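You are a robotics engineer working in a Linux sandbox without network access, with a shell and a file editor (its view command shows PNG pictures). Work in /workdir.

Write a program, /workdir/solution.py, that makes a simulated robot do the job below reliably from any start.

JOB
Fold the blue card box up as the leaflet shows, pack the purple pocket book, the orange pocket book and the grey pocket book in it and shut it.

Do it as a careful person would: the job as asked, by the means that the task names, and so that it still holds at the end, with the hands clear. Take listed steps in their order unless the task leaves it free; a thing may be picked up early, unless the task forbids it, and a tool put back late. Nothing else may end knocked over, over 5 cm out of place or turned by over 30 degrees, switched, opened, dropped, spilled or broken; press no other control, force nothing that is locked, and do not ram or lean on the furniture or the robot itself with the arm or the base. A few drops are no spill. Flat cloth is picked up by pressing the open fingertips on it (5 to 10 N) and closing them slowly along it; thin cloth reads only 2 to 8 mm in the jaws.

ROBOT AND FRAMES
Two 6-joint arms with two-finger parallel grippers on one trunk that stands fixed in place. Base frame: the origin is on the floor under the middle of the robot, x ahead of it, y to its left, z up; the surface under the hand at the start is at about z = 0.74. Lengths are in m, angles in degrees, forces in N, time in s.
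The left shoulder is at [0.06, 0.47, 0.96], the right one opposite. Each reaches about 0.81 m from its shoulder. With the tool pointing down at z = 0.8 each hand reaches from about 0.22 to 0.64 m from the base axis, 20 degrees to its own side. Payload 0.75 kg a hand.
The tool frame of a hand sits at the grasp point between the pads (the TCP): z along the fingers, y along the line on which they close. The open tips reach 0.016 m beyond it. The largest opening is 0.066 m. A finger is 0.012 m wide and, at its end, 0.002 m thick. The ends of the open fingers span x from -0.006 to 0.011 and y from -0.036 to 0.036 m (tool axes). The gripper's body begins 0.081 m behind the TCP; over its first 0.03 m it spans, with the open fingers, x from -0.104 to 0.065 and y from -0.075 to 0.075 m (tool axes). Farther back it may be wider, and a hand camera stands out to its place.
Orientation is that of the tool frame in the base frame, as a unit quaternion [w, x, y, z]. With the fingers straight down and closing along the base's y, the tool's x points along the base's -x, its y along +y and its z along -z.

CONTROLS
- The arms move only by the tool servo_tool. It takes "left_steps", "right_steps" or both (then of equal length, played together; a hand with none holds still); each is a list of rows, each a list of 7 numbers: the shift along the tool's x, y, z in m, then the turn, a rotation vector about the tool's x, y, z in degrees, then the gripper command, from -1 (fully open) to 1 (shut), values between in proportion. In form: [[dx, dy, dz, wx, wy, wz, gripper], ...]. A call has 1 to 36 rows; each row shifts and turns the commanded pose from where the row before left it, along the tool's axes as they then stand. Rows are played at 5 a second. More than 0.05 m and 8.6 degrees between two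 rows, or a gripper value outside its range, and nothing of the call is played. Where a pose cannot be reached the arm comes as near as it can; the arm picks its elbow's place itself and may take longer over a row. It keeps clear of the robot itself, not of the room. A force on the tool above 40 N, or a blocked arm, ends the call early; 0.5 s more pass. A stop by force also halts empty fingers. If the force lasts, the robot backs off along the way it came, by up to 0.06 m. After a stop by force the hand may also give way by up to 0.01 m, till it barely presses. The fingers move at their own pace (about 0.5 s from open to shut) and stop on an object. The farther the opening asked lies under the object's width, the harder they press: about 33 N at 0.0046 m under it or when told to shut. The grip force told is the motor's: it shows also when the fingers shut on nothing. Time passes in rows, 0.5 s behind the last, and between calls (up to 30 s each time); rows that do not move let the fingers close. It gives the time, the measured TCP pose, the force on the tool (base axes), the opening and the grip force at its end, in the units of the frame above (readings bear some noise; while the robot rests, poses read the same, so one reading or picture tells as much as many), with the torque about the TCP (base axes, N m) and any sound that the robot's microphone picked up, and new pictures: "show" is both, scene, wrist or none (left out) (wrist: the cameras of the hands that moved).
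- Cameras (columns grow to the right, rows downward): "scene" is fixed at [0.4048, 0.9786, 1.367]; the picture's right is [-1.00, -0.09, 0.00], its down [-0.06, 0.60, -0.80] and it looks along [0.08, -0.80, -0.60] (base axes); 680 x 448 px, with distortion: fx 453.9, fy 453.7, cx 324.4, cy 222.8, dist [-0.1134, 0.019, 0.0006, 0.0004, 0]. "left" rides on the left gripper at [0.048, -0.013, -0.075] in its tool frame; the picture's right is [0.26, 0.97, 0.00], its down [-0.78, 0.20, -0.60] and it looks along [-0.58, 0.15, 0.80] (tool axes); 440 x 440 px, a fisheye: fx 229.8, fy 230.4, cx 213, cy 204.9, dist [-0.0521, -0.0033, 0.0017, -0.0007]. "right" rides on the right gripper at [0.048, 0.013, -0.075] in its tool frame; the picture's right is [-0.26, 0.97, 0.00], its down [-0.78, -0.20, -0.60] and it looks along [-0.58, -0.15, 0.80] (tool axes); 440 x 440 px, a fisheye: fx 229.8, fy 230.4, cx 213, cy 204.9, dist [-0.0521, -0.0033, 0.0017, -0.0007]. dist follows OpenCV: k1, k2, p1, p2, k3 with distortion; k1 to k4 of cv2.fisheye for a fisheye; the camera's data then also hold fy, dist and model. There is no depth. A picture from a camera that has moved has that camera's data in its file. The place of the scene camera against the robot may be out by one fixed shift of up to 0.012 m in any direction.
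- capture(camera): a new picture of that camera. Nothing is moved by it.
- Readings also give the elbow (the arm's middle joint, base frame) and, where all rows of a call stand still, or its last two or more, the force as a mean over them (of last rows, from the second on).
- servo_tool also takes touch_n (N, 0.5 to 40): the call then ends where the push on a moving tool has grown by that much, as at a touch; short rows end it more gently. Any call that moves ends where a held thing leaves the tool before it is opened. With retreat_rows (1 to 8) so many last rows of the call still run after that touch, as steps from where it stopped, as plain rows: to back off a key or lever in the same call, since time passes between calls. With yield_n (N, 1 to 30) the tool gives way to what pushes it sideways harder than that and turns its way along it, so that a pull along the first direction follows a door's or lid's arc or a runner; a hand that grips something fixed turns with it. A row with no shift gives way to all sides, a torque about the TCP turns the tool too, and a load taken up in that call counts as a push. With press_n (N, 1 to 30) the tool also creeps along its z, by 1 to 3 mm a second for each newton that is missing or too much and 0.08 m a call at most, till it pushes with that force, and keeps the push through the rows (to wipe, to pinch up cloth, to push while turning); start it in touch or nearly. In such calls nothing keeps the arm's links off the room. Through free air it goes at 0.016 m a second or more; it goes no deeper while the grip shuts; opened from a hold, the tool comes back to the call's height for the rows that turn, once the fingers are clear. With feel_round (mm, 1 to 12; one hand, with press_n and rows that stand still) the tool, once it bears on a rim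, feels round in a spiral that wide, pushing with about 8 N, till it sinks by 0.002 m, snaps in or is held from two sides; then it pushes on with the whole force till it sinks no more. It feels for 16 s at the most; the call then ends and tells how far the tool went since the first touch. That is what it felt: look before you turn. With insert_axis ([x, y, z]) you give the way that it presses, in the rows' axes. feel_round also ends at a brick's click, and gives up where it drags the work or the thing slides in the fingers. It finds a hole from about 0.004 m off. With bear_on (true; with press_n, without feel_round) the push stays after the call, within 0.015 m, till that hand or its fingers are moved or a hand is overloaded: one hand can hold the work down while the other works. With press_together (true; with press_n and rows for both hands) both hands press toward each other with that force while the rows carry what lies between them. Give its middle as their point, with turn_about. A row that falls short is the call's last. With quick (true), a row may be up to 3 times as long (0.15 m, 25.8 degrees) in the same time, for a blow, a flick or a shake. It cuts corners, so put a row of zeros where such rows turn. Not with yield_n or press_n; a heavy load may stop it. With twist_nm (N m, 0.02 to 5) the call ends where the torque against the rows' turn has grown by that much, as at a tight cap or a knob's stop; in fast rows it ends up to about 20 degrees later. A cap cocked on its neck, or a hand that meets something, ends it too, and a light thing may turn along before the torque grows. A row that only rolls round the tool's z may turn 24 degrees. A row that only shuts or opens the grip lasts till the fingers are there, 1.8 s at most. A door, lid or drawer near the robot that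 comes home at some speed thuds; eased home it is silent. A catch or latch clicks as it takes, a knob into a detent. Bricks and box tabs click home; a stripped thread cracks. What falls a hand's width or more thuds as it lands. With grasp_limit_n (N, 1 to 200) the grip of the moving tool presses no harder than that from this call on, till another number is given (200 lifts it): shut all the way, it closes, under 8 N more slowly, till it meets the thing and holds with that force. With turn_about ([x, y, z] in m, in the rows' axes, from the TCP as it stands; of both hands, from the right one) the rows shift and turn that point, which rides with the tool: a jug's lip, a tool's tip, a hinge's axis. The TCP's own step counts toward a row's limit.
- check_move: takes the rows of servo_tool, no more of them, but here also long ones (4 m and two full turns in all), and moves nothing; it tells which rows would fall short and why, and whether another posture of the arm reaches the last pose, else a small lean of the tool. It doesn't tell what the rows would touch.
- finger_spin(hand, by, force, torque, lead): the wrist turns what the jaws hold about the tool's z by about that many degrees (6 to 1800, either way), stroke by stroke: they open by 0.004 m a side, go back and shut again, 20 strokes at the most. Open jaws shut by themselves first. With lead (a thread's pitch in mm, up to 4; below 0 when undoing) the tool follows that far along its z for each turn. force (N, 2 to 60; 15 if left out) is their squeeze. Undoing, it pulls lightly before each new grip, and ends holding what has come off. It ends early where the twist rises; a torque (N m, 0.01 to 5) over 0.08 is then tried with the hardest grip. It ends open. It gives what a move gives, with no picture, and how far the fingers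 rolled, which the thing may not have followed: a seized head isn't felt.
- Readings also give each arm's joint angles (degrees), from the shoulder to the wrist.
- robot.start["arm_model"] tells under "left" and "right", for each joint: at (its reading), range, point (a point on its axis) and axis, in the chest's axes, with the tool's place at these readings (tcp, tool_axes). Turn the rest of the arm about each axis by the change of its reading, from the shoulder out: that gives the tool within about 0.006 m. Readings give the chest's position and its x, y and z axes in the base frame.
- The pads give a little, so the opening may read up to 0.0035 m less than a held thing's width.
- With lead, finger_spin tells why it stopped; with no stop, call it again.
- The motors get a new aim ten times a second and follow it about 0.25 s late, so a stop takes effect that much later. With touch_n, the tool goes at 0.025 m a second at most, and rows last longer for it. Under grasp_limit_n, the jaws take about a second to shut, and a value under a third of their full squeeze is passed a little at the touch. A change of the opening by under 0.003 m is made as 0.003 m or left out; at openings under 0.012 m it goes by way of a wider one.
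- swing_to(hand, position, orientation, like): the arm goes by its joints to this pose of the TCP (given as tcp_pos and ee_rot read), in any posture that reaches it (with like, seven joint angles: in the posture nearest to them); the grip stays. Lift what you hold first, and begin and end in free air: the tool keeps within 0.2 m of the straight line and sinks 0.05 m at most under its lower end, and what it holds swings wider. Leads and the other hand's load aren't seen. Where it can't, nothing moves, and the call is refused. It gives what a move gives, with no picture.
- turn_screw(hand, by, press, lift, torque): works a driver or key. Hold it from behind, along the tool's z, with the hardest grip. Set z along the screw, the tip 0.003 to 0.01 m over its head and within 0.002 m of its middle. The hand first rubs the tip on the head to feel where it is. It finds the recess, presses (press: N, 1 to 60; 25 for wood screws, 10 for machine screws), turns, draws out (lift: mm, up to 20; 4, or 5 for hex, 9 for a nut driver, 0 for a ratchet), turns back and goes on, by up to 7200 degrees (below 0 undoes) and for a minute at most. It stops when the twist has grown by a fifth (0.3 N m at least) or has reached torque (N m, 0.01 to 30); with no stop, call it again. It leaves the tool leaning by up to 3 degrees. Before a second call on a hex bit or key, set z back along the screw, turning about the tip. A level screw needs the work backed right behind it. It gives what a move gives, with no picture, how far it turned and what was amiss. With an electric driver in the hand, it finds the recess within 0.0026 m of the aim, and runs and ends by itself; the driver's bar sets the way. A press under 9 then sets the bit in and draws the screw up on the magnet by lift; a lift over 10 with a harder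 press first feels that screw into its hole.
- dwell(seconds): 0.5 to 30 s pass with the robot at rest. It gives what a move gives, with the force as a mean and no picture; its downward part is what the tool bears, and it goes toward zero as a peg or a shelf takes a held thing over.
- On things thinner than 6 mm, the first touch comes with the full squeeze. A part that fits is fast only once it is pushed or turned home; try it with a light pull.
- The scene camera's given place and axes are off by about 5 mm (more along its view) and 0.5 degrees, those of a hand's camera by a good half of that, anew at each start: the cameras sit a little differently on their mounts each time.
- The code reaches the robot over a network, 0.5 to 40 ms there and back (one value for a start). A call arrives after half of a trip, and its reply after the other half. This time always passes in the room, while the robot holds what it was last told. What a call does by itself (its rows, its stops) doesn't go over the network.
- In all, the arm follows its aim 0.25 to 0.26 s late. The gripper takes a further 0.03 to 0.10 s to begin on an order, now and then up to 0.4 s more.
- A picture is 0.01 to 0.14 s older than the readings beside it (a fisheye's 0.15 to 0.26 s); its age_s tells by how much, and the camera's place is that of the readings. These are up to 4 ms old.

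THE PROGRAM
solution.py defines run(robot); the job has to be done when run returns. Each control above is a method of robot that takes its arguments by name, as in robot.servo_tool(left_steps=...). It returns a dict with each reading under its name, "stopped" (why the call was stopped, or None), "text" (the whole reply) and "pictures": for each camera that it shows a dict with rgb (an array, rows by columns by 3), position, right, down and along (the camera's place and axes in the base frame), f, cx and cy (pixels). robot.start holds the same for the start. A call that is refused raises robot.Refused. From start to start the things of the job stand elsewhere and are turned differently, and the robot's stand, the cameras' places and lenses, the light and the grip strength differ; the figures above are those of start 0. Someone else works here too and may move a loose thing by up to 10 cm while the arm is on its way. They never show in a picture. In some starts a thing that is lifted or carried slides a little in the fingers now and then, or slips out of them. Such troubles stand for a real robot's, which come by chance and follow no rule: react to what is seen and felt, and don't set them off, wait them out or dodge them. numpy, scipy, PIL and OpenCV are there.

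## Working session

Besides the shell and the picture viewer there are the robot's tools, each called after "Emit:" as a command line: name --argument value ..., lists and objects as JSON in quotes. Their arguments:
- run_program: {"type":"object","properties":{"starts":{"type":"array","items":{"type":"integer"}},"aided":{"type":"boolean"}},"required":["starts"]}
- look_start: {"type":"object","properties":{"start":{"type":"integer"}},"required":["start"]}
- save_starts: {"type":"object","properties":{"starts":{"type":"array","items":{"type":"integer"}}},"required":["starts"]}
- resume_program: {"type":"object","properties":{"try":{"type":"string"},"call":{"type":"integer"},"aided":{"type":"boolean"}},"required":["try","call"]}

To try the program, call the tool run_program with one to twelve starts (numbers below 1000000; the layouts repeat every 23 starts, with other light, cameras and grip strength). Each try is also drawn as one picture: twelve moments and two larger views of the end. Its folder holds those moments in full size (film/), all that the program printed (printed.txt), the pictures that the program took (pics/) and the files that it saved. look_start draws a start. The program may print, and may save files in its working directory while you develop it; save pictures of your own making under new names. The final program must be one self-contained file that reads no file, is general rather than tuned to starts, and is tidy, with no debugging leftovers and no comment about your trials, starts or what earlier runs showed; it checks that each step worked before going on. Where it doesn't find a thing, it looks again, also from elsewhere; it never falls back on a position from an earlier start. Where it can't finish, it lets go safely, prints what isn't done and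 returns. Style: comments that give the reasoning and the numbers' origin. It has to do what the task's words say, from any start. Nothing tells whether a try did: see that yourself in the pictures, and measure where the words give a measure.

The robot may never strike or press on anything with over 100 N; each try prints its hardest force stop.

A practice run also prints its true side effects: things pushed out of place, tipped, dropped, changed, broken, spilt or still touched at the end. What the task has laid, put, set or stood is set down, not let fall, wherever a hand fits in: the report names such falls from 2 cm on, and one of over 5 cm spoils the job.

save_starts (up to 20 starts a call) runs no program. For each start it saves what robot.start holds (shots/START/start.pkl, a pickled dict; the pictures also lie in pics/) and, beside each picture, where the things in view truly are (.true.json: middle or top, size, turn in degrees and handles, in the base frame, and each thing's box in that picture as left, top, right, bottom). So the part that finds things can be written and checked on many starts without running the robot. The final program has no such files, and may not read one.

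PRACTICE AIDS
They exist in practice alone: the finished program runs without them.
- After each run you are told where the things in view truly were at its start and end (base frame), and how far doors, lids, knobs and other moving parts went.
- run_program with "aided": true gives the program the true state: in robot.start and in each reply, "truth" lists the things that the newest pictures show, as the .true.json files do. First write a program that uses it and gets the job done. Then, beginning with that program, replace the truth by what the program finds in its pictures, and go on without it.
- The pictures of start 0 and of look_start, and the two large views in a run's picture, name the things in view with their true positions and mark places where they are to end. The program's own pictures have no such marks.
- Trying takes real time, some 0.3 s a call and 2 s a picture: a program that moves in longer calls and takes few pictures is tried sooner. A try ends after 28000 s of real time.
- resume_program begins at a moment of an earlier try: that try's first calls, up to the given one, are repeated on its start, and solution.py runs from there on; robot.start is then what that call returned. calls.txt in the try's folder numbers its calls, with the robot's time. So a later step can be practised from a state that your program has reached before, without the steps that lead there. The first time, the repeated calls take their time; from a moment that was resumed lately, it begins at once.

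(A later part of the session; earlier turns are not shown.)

```bash
cd /workdir && cat src/10_base.py src/20_arm.py src/35_box.py; cat fm.py mock.py dev/harness.py dev/hooks.py mk.py
```

```text
import copy
import re

import cv2
import numpy as np
from scipy.ndimage import map_coordinates
from scipy.spatial.distance import cdist
from scipy.spatial.transform import Rotation

# Lengths are in mm and angles in degrees throughout; only the robot's calls use metres.
TABLE = 740.0
X, Y, Z = np.eye(3)


class Failed(Exception):
    """A step that did not work and cannot be repaired."""


class Stopped(Failed):
    """A move that the robot cut short."""


def vec(*values):
    return np.array(values, float)


def unit(v):
    return np.asarray(v, float) / np.linalg.norm(v)


def sin(a):
    return np.sin(np.radians(a))


def cos(a):
    return np.cos(np.radians(a))


def atan2(y, x):
    return np.degrees(np.arctan2(y, x))


def wrap(a):
    return (a + 180.0) % 360.0 - 180.0


def rot_x(a):
    c, s = cos(a), sin(a)
    return np.array([[1, 0, 0], [0, c, -s], [0, s, c]])


def rot_y(a):
    c, s = cos(a), sin(a)
    return np.array([[c, 0, s], [0, 1, 0], [-s, 0, c]])


def rot_z(a):
    c, s = cos(a), sin(a)
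    return np.array([[c, -s, 0], [s, c, 0], [0, 0, 1]])


def rot(turn):
    return cv2.Rodrigues(np.radians(np.asarray(turn, float)))[0]


def turn_of(R):
    return np.degrees(Rotation.from_matrix(R).as_rotvec())


def pose(R=np.eye(3), p=(0, 0, 0)):
    T = np.eye(4)
    T[:3, :3], T[:3, 3] = R, p
    return T


def up(height):
    return pose(p=Z * height)


def inverse(T):
    return pose(T[:3, :3].T, -T[:3, :3].T @ T[:3, 3])


def apply(T, points):
    return np.asarray(points, float) @ T[:3, :3].T + T[:3, 3]


def about(point, R):
    """The turn R about a point."""
    return pose(R, point - R @ point)


def on_table(x, y, yaw):
    return pose(rot_z(yaw), (x, y, TABLE))


def yaw_of(T):
    return atan2(T[1, 0], T[0, 0])


def blend(A, B, u):
    turn = turn_of(A[:3, :3].T @ B[:3, :3])
    return pose(A[:3, :3] @ rot(turn * u), A[:3, 3] + (B[:3, 3] - A[:3, 3]) * u)


def apart(A, B):
    """Distance and angle between two poses."""
    return np.linalg.norm(A[:3, 3] - B[:3, 3]), np.linalg.norm(turn_of(A[:3, :3].T @ B[:3, :3]))


def axes(z, y):
    """Orientation with the given z axis and, as nearly as may be, the given y axis."""
    z = unit(z)
    y = unit(np.asarray(y, float) - z * (z @ y))
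    return np.column_stack([np.cross(y, z), y, z])


def gauss_newton(residuals, x, rounds=5, robust=3.0):
    """Least squares on whitened residuals; those beyond `robust` sigma count less and less."""
    x = np.array(x, float)
    for n in range(rounds):
        e = residuals(x)
        J = np.column_stack([(residuals(x + d) - e) / 1e-3 for d in 1e-3 * np.eye(len(x))])
        w = 1 / (1 + (e / robust) ** 2) if n > 1 else np.ones(len(e))
        x -= np.linalg.solve(J.T @ (J * w[:, None]), J.T @ (w * e))
    return x


# ------------------------------------------------------------------------------------------ arms

# Link lengths and joint ranges as robot.start["arm_model"] gives them. The upper arm is cranked.
UPPER_ARM, CRANK, FOREARM, HAND = 305.85, 11.227, 300.0, 199.7
JOINT_MIN = vec(-175, -104, 2, -175, -105, -175)
JOINT_MAX = vec(175, 70, 178, 175, 126, 175)
STRETCHED = 604.2    # from shoulder to wrist with the elbow bent by 20 degrees
WIDE = 66.0
# The middle of a fingertip's end in the tool frame, and the corner of it that the camera sees,
# which lies 1.8 mm outside the gripping face.
TIP = vec(2.3, 0, 16.5)
TIP_CORNER = vec(7.4, 1.8, 17.0)
# Friction makes each joint rest this far behind its command; at the shoulder it grows with the
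# load. Shoulder and elbow also sag under the arm's weight (degrees, and degrees per N m).
PLAY = vec(0.12, 0.05, 0.38, 0.2, 0.26, 0.2)
PLAY_PER_LOAD = vec(0, 0.09, 0, 0, 0, 0)
SAG_PER_LOAD = vec(0, 0.1, 0.1, 0.3, 0.3, 0)
GIVE = vec(0.5, 0.22, 0.25, 0.6, 0.6, 0)

DOWN = axes(-Z, Y)


def tool_at(point, R, local=TIP):
    """The tool pose with orientation R that puts a point of the tool at a given place."""
    return pose(R, np.asarray(point, float) - R @ local)


def finger(side, opening, margin=0):
    """Points round a finger, in the tool frame. It grows wider and thicker towards the hand."""
    return np.array([(TIP[0] + x * (7 + 22 * u + margin), side * (opening / 2 + y), TIP[2] + margin - 97 * u)
                     for u in np.linspace(0, 1, 5) for x in (-1, 1) for y in (-margin, 3 + 39 * u + margin)])


# The gripper's body with its camera, and the wrist.
BODY = np.array([(x, y, z) for x in (-104, 65) for y in (-30, 30) for z in (-70, -111)]
                + [(x, y, -230) for x in (-40, 40) for y in (-40, 40)])
HAND_POINTS = np.vstack([finger(-1, WIDE), finger(1, WIDE), BODY])
HAND_SOLID = np.vstack([finger(-1, 0), finger(1, 0), np.mgrid[-104:66:13, -24:25:12, -111:-69:13.6].reshape(3, -1).T,
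                        np.mgrid[-40:41:20, -40:41:20, -270:-110:20].reshape(3, -1).T])
# The robot's own stand reaches this far forward and this high.
STAND_FRONT, STAND_TOP = 180.0, 845.0


def hands_apart(A, B):
    """The room between two hands."""
    return cdist(apply(A, HAND_SOLID), apply(B, HAND_SOLID)).min()


class Arm:
    """One arm: its kinematics, the errors of its readings, and moves that allow for friction."""

    def __init__(self, link, name):
        self.link, self.name = link, name
        self.sign = 1 if name == "right" else -1
        self.shoulder = vec(60, -470 * self.sign, 960)
        self.offsets = np.zeros(6)      # true joint angles minus their readings
        self.bias = np.zeros((2, 6))    # lag not yet in the model, moving down and moving up
        self.heading = np.zeros(6)      # the way each joint last moved
        self.push = np.zeros(3)         # the force that the fingertips are to exert, in N
        self.opening = link.reply[name + "_opening"] * 1000
        self.take_stock()
        picture = link.robot.start["pictures"][name]
        self.given_mount = inverse(self.forward(self.reading())) @ Camera(picture).pose
        self.mount = self.given_mount

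    def take_stock(self):
        """In free air the readings tell what the robot's command is, on which all rows build."""
        self.aim = self.reading()       # the joint readings that the last row was to bring
        self.command = self.aim - self.lag(self.aim, self.heading)

    def chain(self, q):
        """The tool's pose, the elbow, the wrist and the six joint axes."""
        turret = rot_z(self.sign * q[0])
        elbow = self.shoulder + UPPER_ARM * (turret @ rot_y(q[1] + CRANK))[:, 2]
        forearm = turret @ rot_y(q[1] + q[2])
        wrist = elbow + FOREARM * forearm[:, 2]
        rolled = forearm @ rot_z(self.sign * q[3])
        R = rolled @ rot_y(q[4]) @ rot_z(self.sign * q[5])
        joint_axes = np.array([self.sign * Z, turret[:, 1], turret[:, 1],
                               self.sign * forearm[:, 2], rolled[:, 1], self.sign * R[:, 2]])
        return pose(R, wrist + HAND * R[:, 2]), elbow, wrist, joint_axes

    def forward(self, q):
        return self.chain(q)[0]

    def joints(self, T, near=None):
        """Joint angles for a tool pose, elbow up; None if it is too far away."""
        w = T[:3, 3] - HAND * T[:3, 2] - self.shoulder
        d = np.linalg.norm(w)
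        if not 20 < d < UPPER_ARM + FOREARM - 0.1:
            return None
        yaw, slope = atan2(w[1], w[0]), atan2(np.hypot(w[0], w[1]), w[2])
        upper = slope - np.degrees(np.arccos((UPPER_ARM**2 + d * d - FOREARM**2) / (2 * UPPER_ARM * d)))
        fore = slope + np.degrees(np.arccos((FOREARM**2 + d * d - UPPER_ARM**2) / (2 * FOREARM * d)))
        M = (rot_z(yaw) @ rot_y(fore)).T @ T[:3, :3]
        pitch = np.degrees(np.arccos(np.clip(M[2, 2], -1, 1)))
        roll, spin = self.sign * atan2(M[1, 2], M[0, 2]), self.sign * atan2(M[2, 1], -M[2, 0])
        first = [self.sign * yaw, upper - CRANK, fore - upper + CRANK]
        options = [vec(*first, roll, pitch, spin), vec(*first, roll + 180, -pitch, spin + 180)]
        if near is None:
            return options[0]
        return min((near + wrap(q - near) for q in options), key=lambda q: np.abs(q - near).sum())

    def ease(self, poses):
        """The room, in degrees or mm, that is left at the tightest pose of a path; below 0 it fails."""
        room, q = np.inf, None
        for T in poses:
            q = self.joints(T, q)
            if q is None:
                return -100.0
            hand = apply(T, HAND_POINTS)
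            stand = np.maximum(hand[:, 0] - STAND_FRONT, hand[:, 2] - STAND_TOP).min()
            # The elbow and the wrist also keep away from their stretched, singular postures.
            room = min(room, stand, *(q - JOINT_MIN), *(JOINT_MAX - q), q[2] - 20, q[4] - 12)
            if room < 0:
                break
        return room

    def reading(self):
        """The joint readings, sharpened with the TCP position, which is told more finely."""
        reply = self.link.reply
        q = np.delete(np.array(reply[self.name + "_joint angles"], float), 2)
        T, elbow, wrist, joint_axes = self.chain(q)
        pivots = np.array([self.shoulder, self.shoulder, elbow, wrist, wrist, wrist])
        J = np.radians(np.cross(joint_axes, T[:3, 3] - pivots)).T
        miss = np.array(reply[self.name + "_tcp_pos"]) * 1000 - T[:3, 3]
        return q + np.linalg.solve(J.T @ J + 4 * np.eye(6), J.T @ miss)

    def pose(self):
        """Where the tool truly is."""
        return self.forward(self.reading() + self.offsets)

    def gap(self):
        return self.link.reply[self.name + "_opening"] * 1000

    def lag(self, q, heading):
        """Reading minus command for joints that came to rest moving the given way."""
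        T, elbow, wrist, joint_axes = self.chain(q)
        pivots = np.array([self.shoulder, self.shoulder, elbow, wrist, wrist, wrist])
        contact = (joint_axes * np.cross(apply(T, TIP) - pivots, -self.push / 1000)).sum(1)
        load = np.zeros(6)
        # Upper arm, forearm and hand: rough masses in kg, their centres, the joints that bear them.
        for mass, centre, n in ((0.8, 0.3 * self.shoulder + 0.7 * elbow, 2),
                                (0.75, 0.45 * elbow + 0.55 * wrist, 3),
                                (0.9, wrist + T[:3, :3] @ vec(-20, 0, 80), 6)):
            load[:n] += (joint_axes * np.cross(centre - pivots, -0.00981 * mass * Z)).sum(1)[:n]
        bias = self.bias[0] * (1 - heading) / 2 + self.bias[1] * (1 + heading) / 2
        return SAG_PER_LOAD * load + GIVE * contact - heading * (PLAY + PLAY_PER_LOAD * np.abs(load + contact)) + bias

    def commands(self, stops, speed, turn_speed):
        """Joint and grip commands that take the true tool through (pose, opening) stops.

        Speeds are per row."""
        here, steps = self.forward(self.aim + self.offsets), []
        for goal, opening in stops:
            self.opening = self.opening if opening is None else opening
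            distance, angle = apart(here, goal)
            count = int(max(1, np.ceil(distance / speed - 0.01), np.ceil(angle / turn_speed - 0.01)))
            for n in range(1, count + 1):
                q = self.joints(blend(here, goal, n / count), self.aim + self.offsets)
                if q is None:
                    raise Failed("a pose is out of the %s arm's reach" % self.name)
                change = q - self.offsets - self.aim
                # A joint that has next to nothing to do stays put, held by its friction.
                moves = np.abs(change) > 0.05
                self.heading = np.where(moves, np.sign(change), self.heading)
                self.aim = self.aim + change * moves
                steps.append((self.aim - self.lag(self.aim, self.heading), self.grip()))
            here = goal
        return steps

    def grip(self):
        return float(np.clip(1 - 2 * self.opening / WIDE, -1, 1))

    def rows_to(self, command, grip):
        step = inverse(self.forward(self.command)) @ self.forward(command)
        self.command = command
        shift, turn = step[:3, 3] / 1000, turn_of(step[:3, :3])
        parts = int(max(1, np.ceil(np.linalg.norm(shift) / 0.049), np.ceil(np.linalg.norm(turn) / 8.5)))
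        return [[float(v) for v in (*np.round([*rot(turn * n / parts).T @ shift, *turn], 7) / parts, grip)]
                for n in range(parts)]

    def follow(self, stops, speed=30.0, turn_speed=6.0, rest=0, push=(0, 0, 0), **options):
        """Play a path through (pose, opening) stops while the fingertips push with a force."""
        self.push = np.asarray(push, float)
        steps = self.commands(stops, speed, turn_speed)
        steps += steps[-1:] * rest
        while steps:
            rows, done = [], []
            for count, step in enumerate(steps):
                if len(rows) > 33:
                    break
                rows += self.rows_to(*step)
                done += [count + 1] * (len(rows) - len(done))
            reply = self.link.call("servo_tool", **{self.name + "_steps": rows}, **options)
            stopped = reply["stopped"]
            if not stopped and "out of reach" in reply["text"]:
                self.take_stock()
                raise Stopped("the %s arm fell short of a pose" % self.name)
            if stopped:
                # The robot then takes the measured pose as its command. Card that slides off a
                # finger also ends a call, which does no harm: the path goes on from that row.
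                self.command = self.reading()
                if "left the tool" not in stopped:
                    self.aim = self.command
                    raise Stopped("the %s arm was %s" % (self.name, stopped))
                row = re.search(r"row (\d+)", stopped)
                done = done[:int(row.group(1))] if row else done
            steps = steps[done[-1]:]

    def learn_lag(self):
        """After a move through free air, what is left of the error belongs to the lag."""
        q = self.reading()
        left = np.clip(q - self.command - self.lag(q, self.heading), -0.5, 0.5)
        for j, way in enumerate(self.heading):
            if way:
                self.bias[int(way > 0), j] += 0.6 * left[j]
                self.bias[int(way < 0), j] += 0.15 * left[j]
        self.aim = q

    def move(self, goal, opening=None, within=None, **options):
        """Go straight to a pose; with `within`, correct until the fingertips are that near."""
        # The last stretch is slow, or the joints overshoot and stick anywhere within their play.
        here = self.forward(self.aim + self.offsets)
        distance, angle = apart(here, goal)
        share = 1 / max(distance / 3, angle / 0.7, 1)
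        ease = [(blend(here, goal, 1 - n * share), opening) for n in (4, 1) if n * share < 1]
        self.follow(ease + [(goal, opening)], **options)
        self.learn_lag()
        for _ in range(4 if within else 0):
            if np.linalg.norm(apply(self.pose(), TIP) - apply(goal, TIP)) < within:
                break
            self.follow([(goal, None)])
            self.learn_lag()

    def here(self):
        """The pose that the last move was to bring."""
< truncated lines 366-462 >
... -64)])),
    "wall top": ("front wall", -Y, 112.1, mirrored([(104.2, -118.9), (106.2, -112.1)])),
    "inner wall": ("wall top", -Y, 118.9, mirrored([(101, -165.3), (104.2, -118.9)])),
    "back wall": ("base", Y, 64, mirrored([(106.2, 64), (106.2, 112.1)])),
    "lid": ("back wall", Y, 112.1, mirrored([(102.2, 112.1), (102.2, 230)])),
    "lid flap": ("lid", Y, 230, mirrored([(96.3, 230), (86.3, 269.1)])),
}
for hand, sign in (("left", -1), ("right", 1)):
    for part, parent, outward, crease, outline in (
            ("side", "base", sign * X, 106.5, [(106.5, -60.8), (154.8, -60.8), (154.8, 60.8), (106.5, 60.8)]),
            ("front ear", hand + " side", -Y, 60.8,
             [(109.8, -120.7), (143.5, -120.7), (153, -100), (153, -60.8), (109.8, -60.8)]),
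            ("back ear", hand + " side", Y, 60.8, [(110, 60.8), (152.8, 60.8), (152.8, 95.3), (143.2, 116), (110, 116)]),
            ("lid wing", "lid", sign * X, 102, [(102, 117.5), (115, 122.4), (126.7, 134.7), (137.2, 151.8),
                                                (142, 164.5), (142, 207.8), (102, 222.8)])):
        PANELS[hand + " " + part] = (parent, outward, crease, [(sign * x, y) for x, y in outline[::sign]])
WALL_MIDDLE = -60.7    # y of the middle of the double front wall, once it is rolled


def depth(name):
    """From a panel's crease to its far edge."""
    _, outward, crease, outline = PANELS[name]
    return (np.array(outline) @ outward[:2]).max() - crease


class Box:
    """Where the box lies and how far each crease is folded. All methods work in the box frame."""

    def __init__(self, place, angles=None):
        self.place = place
        self.angles = {**dict.fromkeys(PANELS, 0.0), **(angles or {})}

    def folded(self, angles):
        """A copy with some creases at other angles."""
        return Box(self.place, {**self.angles, **angles})

    def frame(self, name):
        """Takes a panel's points from the flat blank to where they now are."""
        parent, outward, crease, _ = PANELS[name]
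        if parent is None:
            return np.eye(4)
        fold = rot(vec(outward[1], -outward[0], 0) * self.angles[name])
        return self.frame(parent) @ about(outward * crease + Z * CARD / 2, fold)

    def crease(self, name):
        """A frame on a crease: x out along the unfolded panel, z out of the card's inner face.

        On a wing it lies opposite the straight part of the wing's edge."""
        parent, outward, crease, _ = PANELS[name]
        R = np.column_stack([outward, np.cross(Z, outward), Z])
        return self.frame(parent) @ pose(R, outward * crease + Z * CARD / 2 + Y * 186 * name.endswith("wing"))

    def edge(self, name):
        """A point on a panel's far edge."""
        _, outward, crease, _ = PANELS[name]
        return apply(self.frame(name), outward * (crease + depth(name)) + Z * CARD / 2)

    def corners(self):
        """For each panel, the corners of both its faces."""
        return [apply(self.frame(name), [(x, y, z) for z in (0, CARD) for x, y in panel[3]])
                for name, panel in PANELS.items()]

    def rim(self):
        """Points along all the panels' edges."""
        return np.vstack([apply(self.frame(name), RIMS[name][0, ::4]) for name in PANELS] + self.corners())


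# fm.py step side: where the box may lie for a two-handed step
exec(open('L.py').read()); import sys
class Done(Exception): pass
r=R(); r.start=start(2); J=Packer(r); side=1; exec(sys.argv[2])
J.box=Box(on_table(400,200,-90),{'front wall':49})
def reach(left,options=(1,-1),right=lambda o:[],pressed=()):
    moves=[(left(o),right(o)) for o in options]; print(len(moves),'options')
    for yaw in (range(-135,-59,15) if side>0 else range(0,151,30)):
        rows=[]
        for x in range(450,269,-30):
            s=''
            for y in range(330,-1,-30):
                P=on_table(x,y,yaw); l=[J.left.ease(P@T for T in a)>4 for a,b in moves]; q=[J.right.ease(P@T for T in b)>4 for a,b in moves]
                s+='#' if any(a and b for a,b in zip(l,q)) else 'x' if any(l) and any(q) else 'l' if any(l) else 'r' if any(q) else '.'
            rows.append(s)
        cols.append(['%-11d'%yaw]+rows)
    raise Done
J.reach=reach; cols=[]
try: getattr(J,sys.argv[1])()
except Done: print('\n'.join('%s  '%x+'  '.join(c) for x,c in zip(['   ',*range(450,269,-30)],zip(*cols))))
# kinematic dry run: no physics, no pictures
exec(open('L.py').read())
import sys
exec(open('dev/hooks.py').read()); RESUME=FROM=UNTIL=None; exec(open(sys.argv[1]).read())
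Arm.lag=lambda self,q,h: np.zeros(6)
class Mock:
    def __init__(s,i):
        s.start=dict(start(i)); s.i=i; s.t=0; s.warn=[]; s.calls=0; s.pics=0
    def servo_tool(s,**kw):
        s.calls+=1; r=dict(stopped=None,text='heard: click, click')
        for n in ('left','right'):
            if n+'_steps' not in kw: continue
            arm=s.link.arms[n]; q=arm.reading(); T=arm.forward(q); rows=kw[n+'_steps']; assert 0<len(rows)<=36; s.t+=len(rows)/5+.5
            for row in rows:
                T=T@pose(rot(row[3:6]),np.array(row[:3])*1000); q=arm.joints(T,q); hand=apply(T,HAND_POINTS)
                bad=[k for k,b in dict(limit=(q<JOINT_MIN).any() or (q>JOINT_MAX).any(),stand=np.maximum(hand[:,0]-172,hand[:,2]-838).min()<0,table=hand[40:,2].min()<745,sing=abs(q[4])<5).items() if b]
                if bad:
                    w=n[0]+':'+bad[0]+'@'+'/'.join(f.name for f in traceback.extract_stack()[-9:-4] if f.name not in('<lambda>','attempt','main'))
                    if w not in s.warn: s.warn.append(w)
            o=(1-rows[-1][6])*33; st=[f.name for f in traceback.extract_stack()]
            if kw.get('grasp_limit_n')==9: o+=8
            if o<1: o=53 if 'carry' in st else 9 if 'roll' in st or 'slide' in st or 'seat_tabs' in st else 2
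            r.update({n+'_joint angles':np.insert(q,2,0),n+'_tcp_pos':T[:3,3]/1000,n+'_opening':o/1000})
        return r
    def dwell(s,seconds): s.t+=seconds; return dict(text='',stopped=None)
def look(self): self.link.robot.pics+=1; self.link.robot.t+=1; return self
Arm.look=look
def find_things(self):
    r=self.link.robot; r.link=self.link; r.J=self; T=truth0(r.i); P=lambda t:on_table(*np.array(t['centre'][:2])*1000,t['yaw'])
    place=P(T['box']); self.box=Box(place); r.books={c:P(T[c+' pocket book']) for c in PACKING_ORDER}
    self.use(self.left).park()
    for a in (self.left,self.right): self.survey(self.use(a),place)
    self.find_books(PACKING_ORDER)
    t=self.table=Table.__new__(Table); t.free=np.zeros((534,267),np.uint8); o=apply(place,np.c_[OUTLINE,0*OUTLINE[:,0]])
    t.paint(t.free,np.array([(x,y) for x in (min(215,o[:,0].min()),o[:,0].max()+40) for y in (-650,o[:,1].max())]),1,0)
    for k,v in T.items():
        if 'block' in k: t.paint(t.free,apply(P(v),BOOK_CORNERS*.6),0,5)
    t.paint(t.free,o,1,21); t.firm=hull(np.vstack([o]+[apply(B,BOOK_CORNERS) for B in r.books.values()])); t.air=np.zeros_like(t.free); t.paint(t.air,np.vstack([o+(x,y,0) for x in (0,-300) for y in (0,300)]),1,21)
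Bench.find_things=find_things
find_cut_edge=lambda *a:88
match_blank=lambda c,*a:(1,None); fit_blank=lambda *a:(0,0,0)
match_box=lambda c,box,*a:(box,1); fit_box=lambda c,box,*a:(box,99)
def find_book(c,colour,frame,reach):
    B=c.link.robot.books[colour]; J=c.link.robot.J
    return (J.whereabouts(colour) if J.table else B),0.9
Bench.check_box=Bench.check_book=Bench.rep=lambda *a,**k:None
Bench.mark=lambda s,n:say(n)
for i in (list(map(int,sys.argv[2:])) or range(23)):
    r=Mock(i); OUT.clear(); t0=time.time(); err=''
    try: main(r)
    except Failed as e: err='FAILED '+str(e)+' '+'/'.join(f.name for f in traceback.extract_tb(sys.exc_info()[2])[2:])
    out=' '.join(w[1][:2]+w[2][0] if w[1]=='carry' else '>'+','.join(str(round(float(x))) for x in re.findall(r'-?[\d.]+',' '.join(w[2:]))) if w[1]=='slide' else w[1][:3] for w in map(str.split,OUT) if w[1] not in PACKING_ORDER+('SOUND',))
    out=re.sub('fou |sid |inn |fro |rol |loc cal cal cal ','',out)
    print(i,'%ds c%d'%(r.t,time.time()-t0),out,*r.warn,err,flush=True)
# ---- dev harness
import pickle, traceback, base64, zlib, time
np.set_printoptions(precision=2,suppress=True,linewidth=170)
BENCH=[];LOG=[];OUT=[];STATES={}
def say(*a): OUT.append('#%d '%Link.n+' '.join(str(x) for x in a))
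Link.n=0
_call=Link.call
def _logged(self,control,**kw):
    r=_call(self,control,**kw); Link.n+=1
    for l in r['text'].split('\n'):
        if re.search('sound|click|thud|heard|microph',l): say('SOUND',l[:120])
    LOG.append(dict(bench=BENCH[0].state() if BENCH else None,n=Link.n,control=control,kw=kw,r=r,arms={k:dict(off=a.offsets,mount=a.mount,cmd=a.command,all=pickle.loads(pickle.dumps({k:v for k,v in a.__dict__.items() if k!='link'}))) for k,a in getattr(self,'arms',{}).items()}))
    return r
Link.call=_logged
_ai=Arm.__init__
def _arm_init(self,link,name):
    _ai(self,link,name); link.__dict__.setdefault('arms',{})[name]=self
Arm.__init__=_arm_init
def tru(link):
    return {t['name'].replace('blue card box','').strip() or 'box':t for t in link.reply.get('truth',[])}
SHORT={'left side':'LS','right side':'RS','left front ear':'LFE','right front ear':'RFE','left back ear':'LBE','right back ear':'RBE','front wall':'FW','wall top':'WT','inner wall':'IW','back wall':'BW','lid':'LID','lid flap':'FL','left lid wing':'LW','right lid wing':'RW'}
def angles(link):
    T=tru(link); s=' '.join('%s=%g'%(v,T[k]['now']) for k,v in SHORT.items() if k in T and abs(T[k]['now'])>0.4)
    b=T.get('box')
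    return s+(' | box %s %g tilt %s'%(b['centre'],b['yaw'],b.get('tilt')) if b else ' | no box')
def checkpoint(name,link,**extra):
    STATES[name]=dict(n=Link.n,arms={k:{a:b for a,b in v.__dict__.items() if a!='link'} for k,v in link.arms.items()},extra=extra)
    STATES[name]=pickle.loads(pickle.dumps(STATES[name])); say('checkpoint',name)
def restore(robot):
    S=pickle.loads(zlib.decompress(base64.b64decode(RESUME))); link=Link(robot); Link.n=S['n']; link.arms={}
    for k,d in S['arms'].items():
        a=Arm.__new__(Arm); a.push=np.zeros(3); a.__dict__.update(d); a.link=link; link.arms[k]=a; a.__dict__.setdefault('aim',a.reading())
    return link,S['extra']
def run(robot):
    try: main(robot)
    except Exception: say(traceback.format_exc()); print('EXC')
    if BENCH and BENCH[0].table: pickle.dump(dict(BENCH[0].table.__dict__),open('table.pkl','wb'))
    pickle.dump(LOG,open('log.pkl','wb')); pickle.dump(STATES,open('states.pkl','wb')); open('out.txt','w').write('\n'.join(OUT)+'\n')
def rep(arm,box,tag,show='none'):
    g=float(np.clip(1-2*arm.opening/WIDE,-1,1))
    if show!='none': arm.link.call('servo_tool',show=show,**{arm.name+'_steps':[[0.]*6+[g]]})
    r=arm.link.reply; T=inverse(box)@arm.pose(); o=r[arm.name+'_opening']*1000
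    f=lambda v:np.round(v,1)
    say(tag,'tips',f(apply(T,TIP+(0,-o/2,0))),f(apply(T,TIP+(0,o/2,0))),'open %.1f'%o,r[arm.name+'_grasp_force'],'F',np.round(box[:3,:3].T@r.get(arm.name+'_mean force') if 'mean force' in r['text'] else box[:3,:3].T@r[arm.name+'_contact_force']),angles(arm.link))
def tbox(link,box,ref):
    t=tru(link)['box']; return on_table(*(box[:2,3]+np.array(t['centre'][:2])*1000-ref),yaw_of(box))

FLAT={}
def true_box(link,box):
    """dev: the box state from the truth"""
    T=tru(link); P=[];Q=[]
    for k in PANELS:
        if k in T: box.angles[k]=T[k]['now']
    box.place=np.eye(4)
    for k,t in T.items():
        if k in CENTRES: P.append(apply(box.frame(k if k!='box' else 'base'),CENTRES[k])[:2]); Q.append(np.array(t['centre'][:2])*1000)
    P=np.array(P);Q=np.array(Q);p=P-P.mean(0);q=Q-Q.mean(0)
    yaw=atan2((p[:,0]*q[:,1]-p[:,1]*q[:,0]).sum(),(p*q).sum())
    box.place=on_table(*(Q.mean(0)-rot_z(yaw)[:2,:2]@P.mean(0)),yaw)
    return box
CENTRES={'front wall': (0.3, -88.6, 1.5), 'wall top': (0.1, -115.8, 1.5), 'inner wall': (-0.2, -143.0, 1.5), 'back wall': (-0.0, 87.6, 1.5), 'lid': (0.1, 171.2, 1.5), 'lid flap': (-0.2, 249.3, 1.5), 'left side': (-130.4, -0.2, 1.5), 'left front ear': (-130.7, -90.1, 1.5), 'left back ear': (-130.4, 87.4, 1.5), 'left lid wing': (-119.7, 174.1, 1.5), 'box': (0.0, 0.0, 1.5)}
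for _k,_v in list(CENTRES.items()):
    if _k.startswith('left'): CENTRES['right'+_k[4:]]=(-_v[0],_v[1],_v[2])
def true_book(link,c):
    t=tru(link).get(c+' pocket book'); return None if t is None else pose(rot_z(t['yaw']),np.array(t['centre'])*1000-Z*8)
def _check_box(self,box,agreement,n):
    T=tru(self.link)
    if 'box' not in T: say('see %.2f %d'%(agreement,n),{SHORT[k]:round(v) for k,v in box.angles.items() if v}); return
    t=true_box(self.link,Box(np.eye(4),box.angles)); d=inverse(t.place)@box.place
    say('see %.2f %d'%(agreement,n),'err',np.round(d[:2,3],1),'%.1f'%yaw_of(d),' '.join('%s%+.0f'%(SHORT[k].lower(),box.angles[k]-t.angles[k]) for k in SHORT if abs(box.angles[k]-t.angles[k])>1.5),angles(self.link))
def _check_book(self,c,B,score):
    T=true_book(self.link,c)
    say(c,'%.2f'%score,B[:2,3].round(),*(() if T is None else ('err',(B-T)[:2,3].round(),round((yaw_of(B)-yaw_of(T)+90)%180-90))))
def _rep(self,tag,C=np.eye(4),arm=None): rep(arm or self.left,self.box.place@C,tag)
def _mark(self,name):
    d={k:v for k,v in self.__dict__.items() if k not in ('link','left','right','box','table')}
    checkpoint(name,self.link,d=d,box=dict(self.box.__dict__),table=dict(self.table.__dict__))
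def _state(self):
    return pickle.loads(pickle.dumps(dict(d={k:v for k,v in self.__dict__.items() if k not in ('link','left','right','box','table')},box=self.box and dict(self.box.__dict__))))
Bench.state=_state
Bench.check_box=_check_box; Bench.check_book=_check_book; Bench.rep=_rep; Bench.mark=_mark
def revive(robot,cls):
    link,ex=restore(robot); J=cls.__new__(cls); J.__dict__.update(ex['d']); J.link=link; J.left=link.arms['left']; J.right=link.arms['right']
    J.box=Box(**ex['box']); J.table=Table.__new__(Table); J.table.__dict__.update(ex['table'])
    if J.books and not hasattr(J.table,'v2'): J.table.firm=hull(np.vstack([J.table.firm[:,0]]+[apply(B,BOOK_CORNERS)[:,:2] for B in J.books.values()]))
    return J
import sys,glob,pickle,base64,zlib,os
# [UNTIL=x] mk.py experiment [run_dir checkpoint]
s=''.join(open(f).read() for f in sorted(glob.glob('src/*.py')))+open('dev/harness.py').read()+open('dev/hooks.py').read()
s+='UNTIL=%r\n'%os.environ.get('UNTIL')
if len(sys.argv)>2:
    d=glob.glob('runs/'+sys.argv[2]+'*')[0]
    if sys.argv[3].isdigit():
        e=[e for e in pickle.load(open(f'{d}/log.pkl','rb')) if e['n']==int(sys.argv[3])][0]
        S=dict(n=e['n'],arms={k:v['all'] for k,v in e['arms'].items()},extra=dict(**e['bench'],table=pickle.load(open(f'{d}/table.pkl','rb')))); sys.argv[3]=sys.argv[4]
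    else: S=pickle.load(open(f'{d}/states.pkl','rb'))[sys.argv[3]]
    s+='FROM=%r\nRESUME=%r\n'%(sys.argv[3],base64.b64encode(zlib.compress(pickle.dumps(S)))); print('resume',d,'call',S['n'])
else: s+='RESUME=FROM=None\n'
open('solution.py','w').write(s+open(sys.argv[1]).read())
```

```bash
cd /workdir && sed -n '/def here/,$p' src/20_arm.py; sed -n 1,16p src/35_box.py; cat o.py; python3 o.py '074*' 730 | tail -32 | cut -c1-260
```

```text
    def here(self):
        """The pose that the last move was to bring."""
        return self.forward(self.aim + self.offsets)

    def raised(self, T, height):
        """A pose lifted until its fingertips are this far over the table, and drawn in if too far out."""
        T = up(max(0, TABLE + height - apply(T, TIP)[2])) @ T
        wrist = T[:3, 3] - HAND * T[:3, 2] - self.shoulder
        excess = np.hypot(*wrist[:2]) - np.sqrt(STRETCHED ** 2 - wrist[2] ** 2)
        return pose(p=-max(0, excess) * unit(wrist * (1, 1, 0))) @ T

    def rise(self, height, opening=None):
        if opening or apply(self.here(), TIP)[2] < TABLE + height - 1:
            self.follow([(self.raised(self.here(), min(h, height)), opening) for h in np.arange(60, height + 60, 60)])

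    def travel(self, goal, opening=None, straight=False):
        """Swing to a pose joint by joint, the fingertips never below the lower end of the way.

        With `straight` they keep to the straight line, and go more gently."""
        here = self.here()
        start, end = self.aim + self.offsets, self.joints(goal)
        if end is None:
            raise Failed("a pose is out of the %s arm's reach" % self.name)
        floor = min(apply(here, TIP)[2], apply(goal, TIP)[2]) - TABLE
        stops = [here]
        for u in np.linspace(0, 1, 141):
            T = self.forward(start + (end - start) * u)
            if straight:
                T = tool_at((1 - u) * apply(here, TIP) + u * apply(goal, TIP), T[:3, :3])
            T = self.raised(T, floor)
            distance, angle = apart(stops[-1], T)
            if distance > (18 if straight else 35) or angle > 5.5:
                stops.append(T)
        self.follow([(T, opening) for T in stops[1:] + [goal]], speed=48, turn_speed=8.4)

    def view_pose(self, target, distance, across):
        """The most upright pose that puts a point in the picture's clear part, beyond the fingers.

        The jaws lie along `across`; None if there is no such pose."""
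        tangent = unit(np.cross(target - self.shoulder, Z))
        for lean in range(0, 51, 10):
            options = [tool_at(target, rot(tangent * lean) @ axes(-Z, way * np.asarray(across)), vec(8, 0, distance))
                       for way in (1, -1)]
            options = [T for T in options if self.ease([T]) > 5]
            if options:
                return min(options, key=lambda T: np.abs(self.joints(T) - self.aim).max())
        return None

    def go(self, goal, height, opening=None):
        """Rise to a height over the table, unless the goal is near, and swing to above the goal."""
        here = self.here()
        if apart(here, goal)[1] > 12 or np.linalg.norm((apply(here, TIP) - apply(goal, TIP))[:2]) > 12:
            self.rise(height)
            self.travel(self.raised(goal, height), opening)

    def park(self):
        """High in front of its own shoulder the arm is out of the other's way."""
        self.go(tool_at((280, self.shoulder[1], TABLE + 280), DOWN), 200)

    def look(self):
        """A picture from the hand's camera, placed where the calibration puts it."""
        # The picture is up to 0.26 s old, so the arm first comes fully to rest.
        reply = self.link.call("servo_tool", show="wrist", **{self.name + "_steps": [[0.0] * 6 + [self.grip()]]})
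        camera = Camera(reply["pictures"][self.name])
        camera.joints = self.reading()
        camera.opening = reply[self.name + "_opening"] * 1000
        camera.pose = self.pose() @ self.mount
        # In strong light the fingers look brown, so they are blacked out.
        camera.rgb = camera.raw.copy()
        for side in (-1, 1):
            pixels = camera.project(finger(side, camera.opening, 3), self.mount)
            cv2.fillConvexPoly(camera.rgb, cv2.convexHull(pixels.astype(np.int32)), (0, 0, 0))
        return camera


class Link:
    """The robot's calls, keeping the latest readings and counting the clicks that are heard."""

    def __init__(self, robot):
        self.robot, self.reply, self.clicks = robot, robot.start, 0

    def call(self, control, **arguments):
        reply = getattr(self.robot, control)(**arguments)
        self.reply = {**self.reply, **reply}
        self.clicks += sum(sounds.count("click") for sounds in re.findall("heard:.*", reply["text"]))
        return reply


# ------------------------------------------------------------------------------- the box's model

def mirrored(half):
    return half + [(-x, y) for x, y in half[::-1]]


# Each panel of the flat blank: the panel it hangs on, the way out from its crease, the crease's
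# distance from the box's middle, and its outline. All were measured in hand camera pictures.
PANELS = {
    "base": (None, None, 0, mirrored([(106.5, -64), (106.5, 64)])),
    "front wall": ("base", -Y, 64, mirrored([(106.2, -112.1), (106.2, -64)])),
    "wall top": ("front wall", -Y, 112.1, mirrored([(104.2, -118.9), (106.2, -112.1)])),
    "inner wall": ("wall top", -Y, 118.9, mirrored([(101, -165.3), (104.2, -118.9)])),
    "back wall": ("base", Y, 64, mirrored([(106.2, 64), (106.2, 112.1)])),
    "lid": ("back wall", Y, 112.1, mirrored([(102.2, 112.1), (102.2, 230)])),
    "lid flap": ("lid", Y, 230, mirrored([(96.3, 230), (86.3, 269.1)])),
import sys,glob,re
# o.py [run glob|-] [from call] [regex]: compact log, only angles that changed
a=sys.argv[1:]+['']*3
d=sorted(glob.glob('/workdir/runs/*'))[-1] if a[0] in('','-') else glob.glob('/workdir/runs/'+a[0])[0]
last={};n=0;on=False;lb=''
for l in open(d+'/out.txt'):
    def f(m):
        k,v=m.group(1),float(m.group(2))
        if abs(last.get(k,0)-v)<1: return ''
        last[k]=v; return '%s=%.0f '%(k,v)
    if l[0]=='#': on=int(l.split()[0][1:])>=int(a[1] or 0)
    if not on or not re.search(a[2],l) or re.match(r'\s+[~^]+$|.*checkpoint',l): continue
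    if l[0]==' ' and 'File' not in l: continue
    l=re.sub(r'\b([A-Z]{2,3})=(-?[\d.]+) ',f,l.rstrip())
    l=re.sub(r'\s+',' ',l).replace('[ ','[').replace(' ]',']').replace('tilt 0','').replace('. ',' ').replace('.]',']').replace('File "solution.py", ','')
    l=re.sub(r', 0\.74[12]','',l).replace('[0.','[.').replace(', 0.',' .').replace('| box ','|').replace('tips ','').replace('open ','o')
    if '|' in l:
        h,b=l.rsplit('|',1); l=h+('' if b==lb else '|'+b); lb=b
    print(l[:200]); n+=1
    if n>70: print('...'); break
#774 push [-3.1 112.8 120] [-3.5 169.4 120.7] o56.6 1.3 F [5 8 0] BW=47 LID=5 
#775 push [-2.7 47.7 147.1] [-2.9 104.1 147.2] o56.4 0.5 F [4 7 -0] BW=70 LID=8 
#776 push [-2.5 -14.5 148.7] [-2.6 41.9 149] o56.4 0.5 F [5 5 0] LBE=90 RBE=90 BW=90 LID=11 
#777 push [-1.8 -52.5 129.6] [-1.9 3.9 130.2] o56.4 0.7 F [4 5 2] LID=36 
#778 free [-1 -52.5 130.7] [-1.3 3.9 131.5] o56.4 0.5 F [3 5 1] LID=31 |[.314 .232] -80 
#779 tuck 140 [-0.9 -65.7 117.3] [-0.8 -9.3 118] o56.4 0.2 F [0 2 4] LID=42 
#780 tuck 150 [-0.4 -76.2 102.2] [-0.3 -20 103] o56.2 0.5 F [2 2 5] LID=54 
#781 tuck 157 [-0.3 -78.7 92.5] [-0.3 -22.5 92.8] o56.2 0.1 F [1 1 5] LID=60 
#782 tuck 161 [-0.2 -81 86.2] [-0.1 -24.8 86.6] o56.2 0.0 F [1 0 4] LID=64 
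#783 tuck 165 [.2 -83.4 79.2] [.3 -27.2 79.6] o56.2 0.2 F [1 1 5] LID=69 
#784 tuck 170 [-0.2 -86.2 71.1] [-0 -29.9 71.6] o56.4 0.4 F [2 2 3] LID=75 
#785 tuck 175 [-1 -89.8 62.3] [-1.1 -33.4 62.8] o56.4 0.8 F [2 3 4] LID=81 
#786 tuck 179 [-1.1 -91.2 54.7] [-1.4 -34.8 55.2] o56.4 0.8 F [1 3 4] LID=86 
#787 press [-2.4 -93.1 51.2] [-2.6 -36.7 51.4] o56.4 0.6 F [2 2 4] LID=89 
#788 press [-4.7 -94.7 48.4] [-4.8 -38.3 48.4] o56.4 0.4 F [1 1 3] LID=91 |[.314 .233] -80 
#789 press [-7.6 -97 46.2] [-7.6 -40.8 46] o56.2 0.0 F [2 1 3] LID=92 
#791 up [.7 -91.3 56.2] [.6 -35.1 56.7] o56.2 0.1 F [-1 -1 -3] BW=87 LID=89 
#792 up [1 -90.5 62.6] [1 -34.3 63.1] o56.2 0.2 F [-1 0 -4] LID=85 
#793 up [.5 -89.7 82.8] [.4 -33.5 83.5] o56.2 0.2 F [-1 1 -4] BW=85 LID=75 
#800 see 0.67 0 err [-1.3 5.4] -2.3 lbe+2 iw+2 bw+39 lid+36 LBE=89 RBE=88 BW=51 LID=54 
#800 see 0.77 0 err [-8.5 38.1] -88.3 lbe+2 iw+2 bw+39 lid+36 
#803 see 0.69 0 err [.5 35.7] -0.3 lbe+2 iw+2 bw+39 lid+36 
#803 see 0.69 0 err [.5 35.7] -0.3 lbe+2 iw+2 bw+39 lid+36 
#806 see 0.72 0 err [.2 25.5] -2.3 lbe+2 iw+2 bw+39 lid+36 
#806 see 0.72 0 err [.2 25.5] -2.3 lbe+2 iw+2 bw+39 lid+36 
#806 Traceback (most recent call last):
 line 1748, in run
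 line 1819, in main
 line 1711, in shut
 line 1137, in see
<run_path>.Failed: the box does not look as it should
```

```bash
cd /workdir && sed -n '/^def match_box/,/^class Table/p' src/50_survey.py; sed -n '/^class Table/,$p' src/50_survey.py; python3 o.py '075*' 730 | tail -32 | cut -c1-160
```

```text
def match_box(camera, box, loose, reach, turn):
    """The place, and the angles of the `loose` creases, whose outline best covers the blue.

    Also returns the share of the blue that this explains."""
    step, half = 2.5, 340.0
    low, size, margin = vec(-half, 50 - half), int(2 * half / step), int(reach / step)

    def evidence(margin):
        view = camera.plan_view(box.place, low - margin * step, low + (size + margin - 0.5) * step, step)
        masks = colour_masks(camera.tint(view))
        return masks["card"].astype(np.float32) - masks["wood"], apply(inverse(box.place), camera.pose[:3, 3])

    for _ in range(2 if loose else 1):
        (blue, eye), best = evidence(margin), (-np.inf, None)
        for yaw in np.arange(-turn, turn + 1, 2):
            turned = about(50 * Y, rot_z(yaw))
            mask = silhouette(box, eye, low, size, step, turned)
            score = cv2.matchTemplate(blue, mask.astype(np.float32), cv2.TM_CCORR)
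            row, column = np.unravel_index(np.argmax(score), score.shape)
            if score[row, column] > best[0]:
                best = (score[row, column], pose(p=vec(column - margin, row - margin, 0) * step) @ turned)
        box = Box(box.place @ best[1], box.angles)
        (blue, eye), margin, turn = evidence(0), 6, 2
        for name, angles in loose.items():
            # Of angles that look alike, the one nearest to what is expected wins.
            cost = cv2.contourArea(hull(PANELS[name][3])) / 2500
            box = max((box.folded({name: a}) for a in angles), key=lambda other: (
                (blue * silhouette(other, eye, low, size, step)).sum() - cost * abs(other.angles[name] - box.angles[name])))
    mask = silhouette(box, eye, low, size, step)
    near = cv2.dilate(mask, np.ones((21, 21))) > 0
    wrong = ((blue < 0) & (mask > 0)).sum() + ((blue > 0) & near & (mask == 0)).sum()
    return box, 1 - (wrong + 50) / (((blue > 0) & near).sum() + 50)


def fit_box(camera, box, loose):
    """Refine the place and the folded creases on the box's outline against the table."""
    names = [name for name in PANELS if box.angles[name] or name in loose]
    doubt = vec(5, 5, 2, *(8 if name in loose else 2 for name in names))
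    camera = camera.placed(inverse(box.place) @ camera.pose)
    eye, low = camera.pose[:3, 3], vec(-400, -350)

    def model(x):
        return box.folded({name: box.angles[name] + a for name, a in zip(names, x[3:])}), pose(rot_z(x[2]), (*x[:2], 0))

    def rims(x):
        other, move = model(x)
        return cast(np.concatenate([apply(T, RIMS[name]) for name, T in faces(other, eye, move).items()], 1), eye)

    x = np.zeros(len(doubt))
    for radius in (7, 5, 3, 2.5):
        (other, move), (points, ahead) = model(x), rims(x)
        normals = np.cross(ahead - points, Z)
        normals /= np.linalg.norm(normals, axis=1)[:, None] + 1e-9
        mask = silhouette(other, eye, low, 1600, 0.5, move)
        out, back = (camera.sample(mask, ((points + d * normals)[:, :2] - low) / 0.5).astype(int) for d in (0.8, -0.8))
        outer = out != back
        pixels, normal, offset, found = card_edge(camera, points[outer], (normals * (back - out)[:, None])[outer], radius)
        J = np.column_stack([((camera.project(rims(x + d)[0][outer]) - pixels) * normal).sum(1) / 0.05
                             for d in 0.05 * np.eye(len(x))])
        change = np.zeros(len(x))
        for n in range(8):
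            # Neighbouring points err alike, so each counts as a measurement to no better than 1 px.
            weight = found / (1 + ((offset - J @ change) / max(0.6, radius / (1 + n))) ** 2)
            change = np.linalg.solve(J.T @ (J * weight[:, None]) + np.diag(doubt ** -2.0),
                                     J.T @ (weight * offset) - x / doubt ** 2)
        x += change
    other, move = model(x)
    angles = {**box.angles, **{name: other.angles[name] for name in loose}}
    return Box(box.place @ move, angles), int((found & (np.abs(offset - J @ change) < 1)).sum())


def find_cut_edge(camera, box, name, angles):
    """The angle of a panel that stands over other card, where only its upper cut edge shows: a thin
    brown line on the blue. None if there is no such line."""
    lines = cv2.morphologyEx(cv2.GaussianBlur(camera.rgb[..., 0] / camera.wood[0], (0, 0), 1.2), cv2.MORPH_TOPHAT, np.ones((9, 9)))

    def strength(angle):
        points = apply(box.folded({name: angle}).frame(name), RIMS[name][0] - Z * CARD / 2)
        points = points[points[:, 2] > 0.8 * points[:, 2].max()]
        return np.sqrt(camera.sample(lines, camera.project(apply(box.place, points)))).mean()

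    best = max(angles, key=strength)
    return best if strength(best) > 0.19 else None


# ------------------------------------------------------------------------------------- the table

def hull(points):
    return cv2.convexHull(np.asarray(points, np.float32)[:, :2].copy())


def inside(polygon, points):
    """How far the outermost of some points lies inside a polygon."""
    return min(cv2.pointPolygonTest(polygon, (float(p[0]), float(p[1])), True) for p in points)


class Table:
class Table:
    """A map of where the table is bare."""
    STEP, LOW, HIGH = 3.0, vec(100, -700), vec(900, 900)

    def __init__(self, cameras, blank, books):
        bare = seen = 0
        cells = np.stack(np.meshgrid(*(np.arange(a, b, self.STEP) for a, b in zip(self.LOW, self.HIGH))), -1)
        for camera in cameras:
            tint = camera.tint(camera.plan_view(on_table(0, 0, 0), self.LOW, self.HIGH, self.STEP))
            masks, eye = colour_masks(tint), camera.pose[:3, 3]
            steep = np.linalg.norm(cells - eye[:2], axis=-1) < 1.3 * (eye[2] - TABLE)
            # Wooden things differ from the table only in being lighter or darker than it.
            shade = np.clip(tint[..., 2] * 80 + 128, 0, 255).astype(np.uint8)
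            odd = ~masks["wood"] | (cv2.absdiff(shade, cv2.medianBlur(shade, 21)) > 16)
            # Seams and knots in the wood are too thin to fill much of a 15 mm square.
            odd = cv2.blur(odd.astype(np.float32), (5, 5)) > 0.35
            valid = steep & (cv2.dilate(masks["none"].astype(np.uint8), np.ones((5, 5))) == 0)
            bare, seen = bare + (valid & ~odd), seen + valid
        free = (bare > 0.5 * seen).astype(np.uint8)
        outline = apply(blank, np.c_[OUTLINE, np.zeros(len(OUTLINE))])
        for corners in [outline] + [apply(book, BOOK_CORNERS) for book in books]:
            self.paint(free, corners, 1, 21)
        self.free = free
        # Only where the blank and the books lay, and between them, is the table sure to bear a press.
        # The box may also hang over the table's edges between there and the robot's left arm.
        self.firm = hull(np.vstack([outline] + [apply(book, BOOK_CORNERS) for book in books]))
        self.air = np.zeros_like(free)
        self.paint(self.air, np.vstack([outline + (x, y, 0) for x in (0, -300) for y in (0, 300)]), 1, 21)
        self.paint(self.air, cells[cv2.erode(free, np.ones((21, 21))) > 0], 0, 0)

    def paint(self, image, points, value, margin):
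        polygon = ((hull(points) - self.LOW) / self.STEP).astype(np.int32)
        cv2.fillConvexPoly(image, polygon, value)
        cv2.polylines(image, [polygon], True, value, int(2 * margin / self.STEP) + 1)

    def room(self, things, overhang):
        """A function that tells how far the nearest of some points is from anything in the way."""
        free = self.free | self.air if overhang else self.free.copy()
        for corners in things:
            self.paint(free, corners, 0, 0)
        distance = cv2.distanceTransform(free, cv2.DIST_L2, 5) * self.STEP
        return lambda points: map_coordinates(distance, ((points[:, :2] - self.LOW) / self.STEP).T[::-1], order=0).min()


#778 tuck 65 [-0.5 -45.2 123] [-0.2 -1.9 114.3] o44.2 0.5 F [4 4 1] FL=66 
#779 tuck 75 [-0.5 -43.9 119.3] [-0.1 -2.8 114.3] o41.4 0.7 F [4 4 0] LID=47 FL=73 
#780 tuck 85 [-0.6 -42.4 115.8] [-0.1 -1 114.2] o41.4 0.9 F [4 4 0] BW=86 LID=52 FL=75 
#781 tuck 95 [-0.5 -38.8 113.3] [-0.2 -2.3 114.7] o36.6 0.6 F [3 2 2] BW=81 LID=58 FL=77 
#782 tuck 103 [-0.4 -35.8 110.5] [-0.3 -2.2 113.8] o33.8 0.6 F [3 2 2] BW=79 LID=60 FL=82 
#783 free [.9 -35.2 111.8] [1 -1.6 115.4] o33.8 0.7 F [1 1 1] BW=80 LID=59 FL=78 |[.358 .234] -85 
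#784 down 147 [1 -44 94.8] [1.2 -11.1 103.7] o34.0 1.4 F [4 2 0] BW=83 LID=64 FL=82 LW=90 RW=90 
#785 down 155 [2 -48.6 78.7] [2.1 -17.3 91.9] o34.0 1.7 F [0 -1 4] BW=84 LID=71 FL=78 |[.362 .233] -85 
#786 down 160 [2.4 -50.3 68.9] [2.6 -20.6 84.7] o33.6 0.3 F [1 -0 2] LID=75 FL=76 |[.363 .233] -85 
#787 down 163 [2.4 -50.8 63.2] [2.6 -22 80.5] o33.6 0.7 F [-0 -0 2] BW=86 LID=77 FL=75 |[.364 .233] -84 
#788 down 166 [4.3 -50 61.5] [4.4 -22.3 80.6] o33.6 0.0 F [-2 -4 16] |[.366 .233] -84 
#789 o[1.5 -59.9 50.5] [1.8 -22.1 76.4] o45.8 0.2 F [0 -0 3] LID=79 FL=66 |[.367 .233] -85 
#790 upright [-0.7 -66.9 73.6] [-0.4 -23.9 74] o43.0 0.6 F [-5 -4 2] BW=88 FL=56 
#791 home [0 -69.3 64.7] [.1 -26.5 64.9] o42.8 0.0 F [0 1 4] BW=90 LID=82 
#792 home [.4 -69.4 58.3] [.3 -26.6 58.6] o42.8 0.1 F [-1 -0 8] LID=86 FL=36 
#793 home [.3 -68.2 54.3] [.2 -25 54.7] o43.2 0.7 F [-1 1 11] BW=87 LID=90 FL=14 
#795 up [-0 -69.6 55.8] [.1 -26.6 56] o43.0 0.2 F [-0 1 -3] BW=89 LID=88 FL=22 
#796 up [-0.4 -70 61.7] [-0.3 -27 61.9] o43.0 0.3 F [0 1 -3] LID=85 FL=25 
#797 up [-0.8 -70.2 81] [-0.7 -27.2 81.1] o43.0 0.3 F [1 1 -3] BW=86 LID=78 
#804 see 0.74 0 err [.5 16.6] -0.3 lbe+2 wt-2 iw+3 bw+40 lid+34 fl+26 RBE=88 BW=50 LID=53 FL=27 
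#804 see 0.91 47 err [-1.7 101] 0.5 lbe+2 wt-2 iw+3 bw+40 lid+38 fl+26 
#807 see 0.68 0 err [-8.5 21.5] 3.6 wt-2 iw+3 bw+40 lid+28 fl+26 
#807 see 0.76 0 err [-11.2 59.4] -0.4 wt-2 iw+3 bw+40 lid+31 fl+26 
#810 see 0.75 0 err [-4.3 26.8] -0.3 lbe+2 wt-2 iw+3 bw+40 lid+19 fl+26 
#810 see 0.75 0 err [-2 26.6] -0.3 lbe+2 wt-2 iw+3 bw+40 lid+19 fl+26 
#810 Traceback (most recent call last):
 line 1765, in run
 line 1836, in main
 line 1725, in shut
 line 1137, in see
<run_path>.Failed: the box does not look as it should
```

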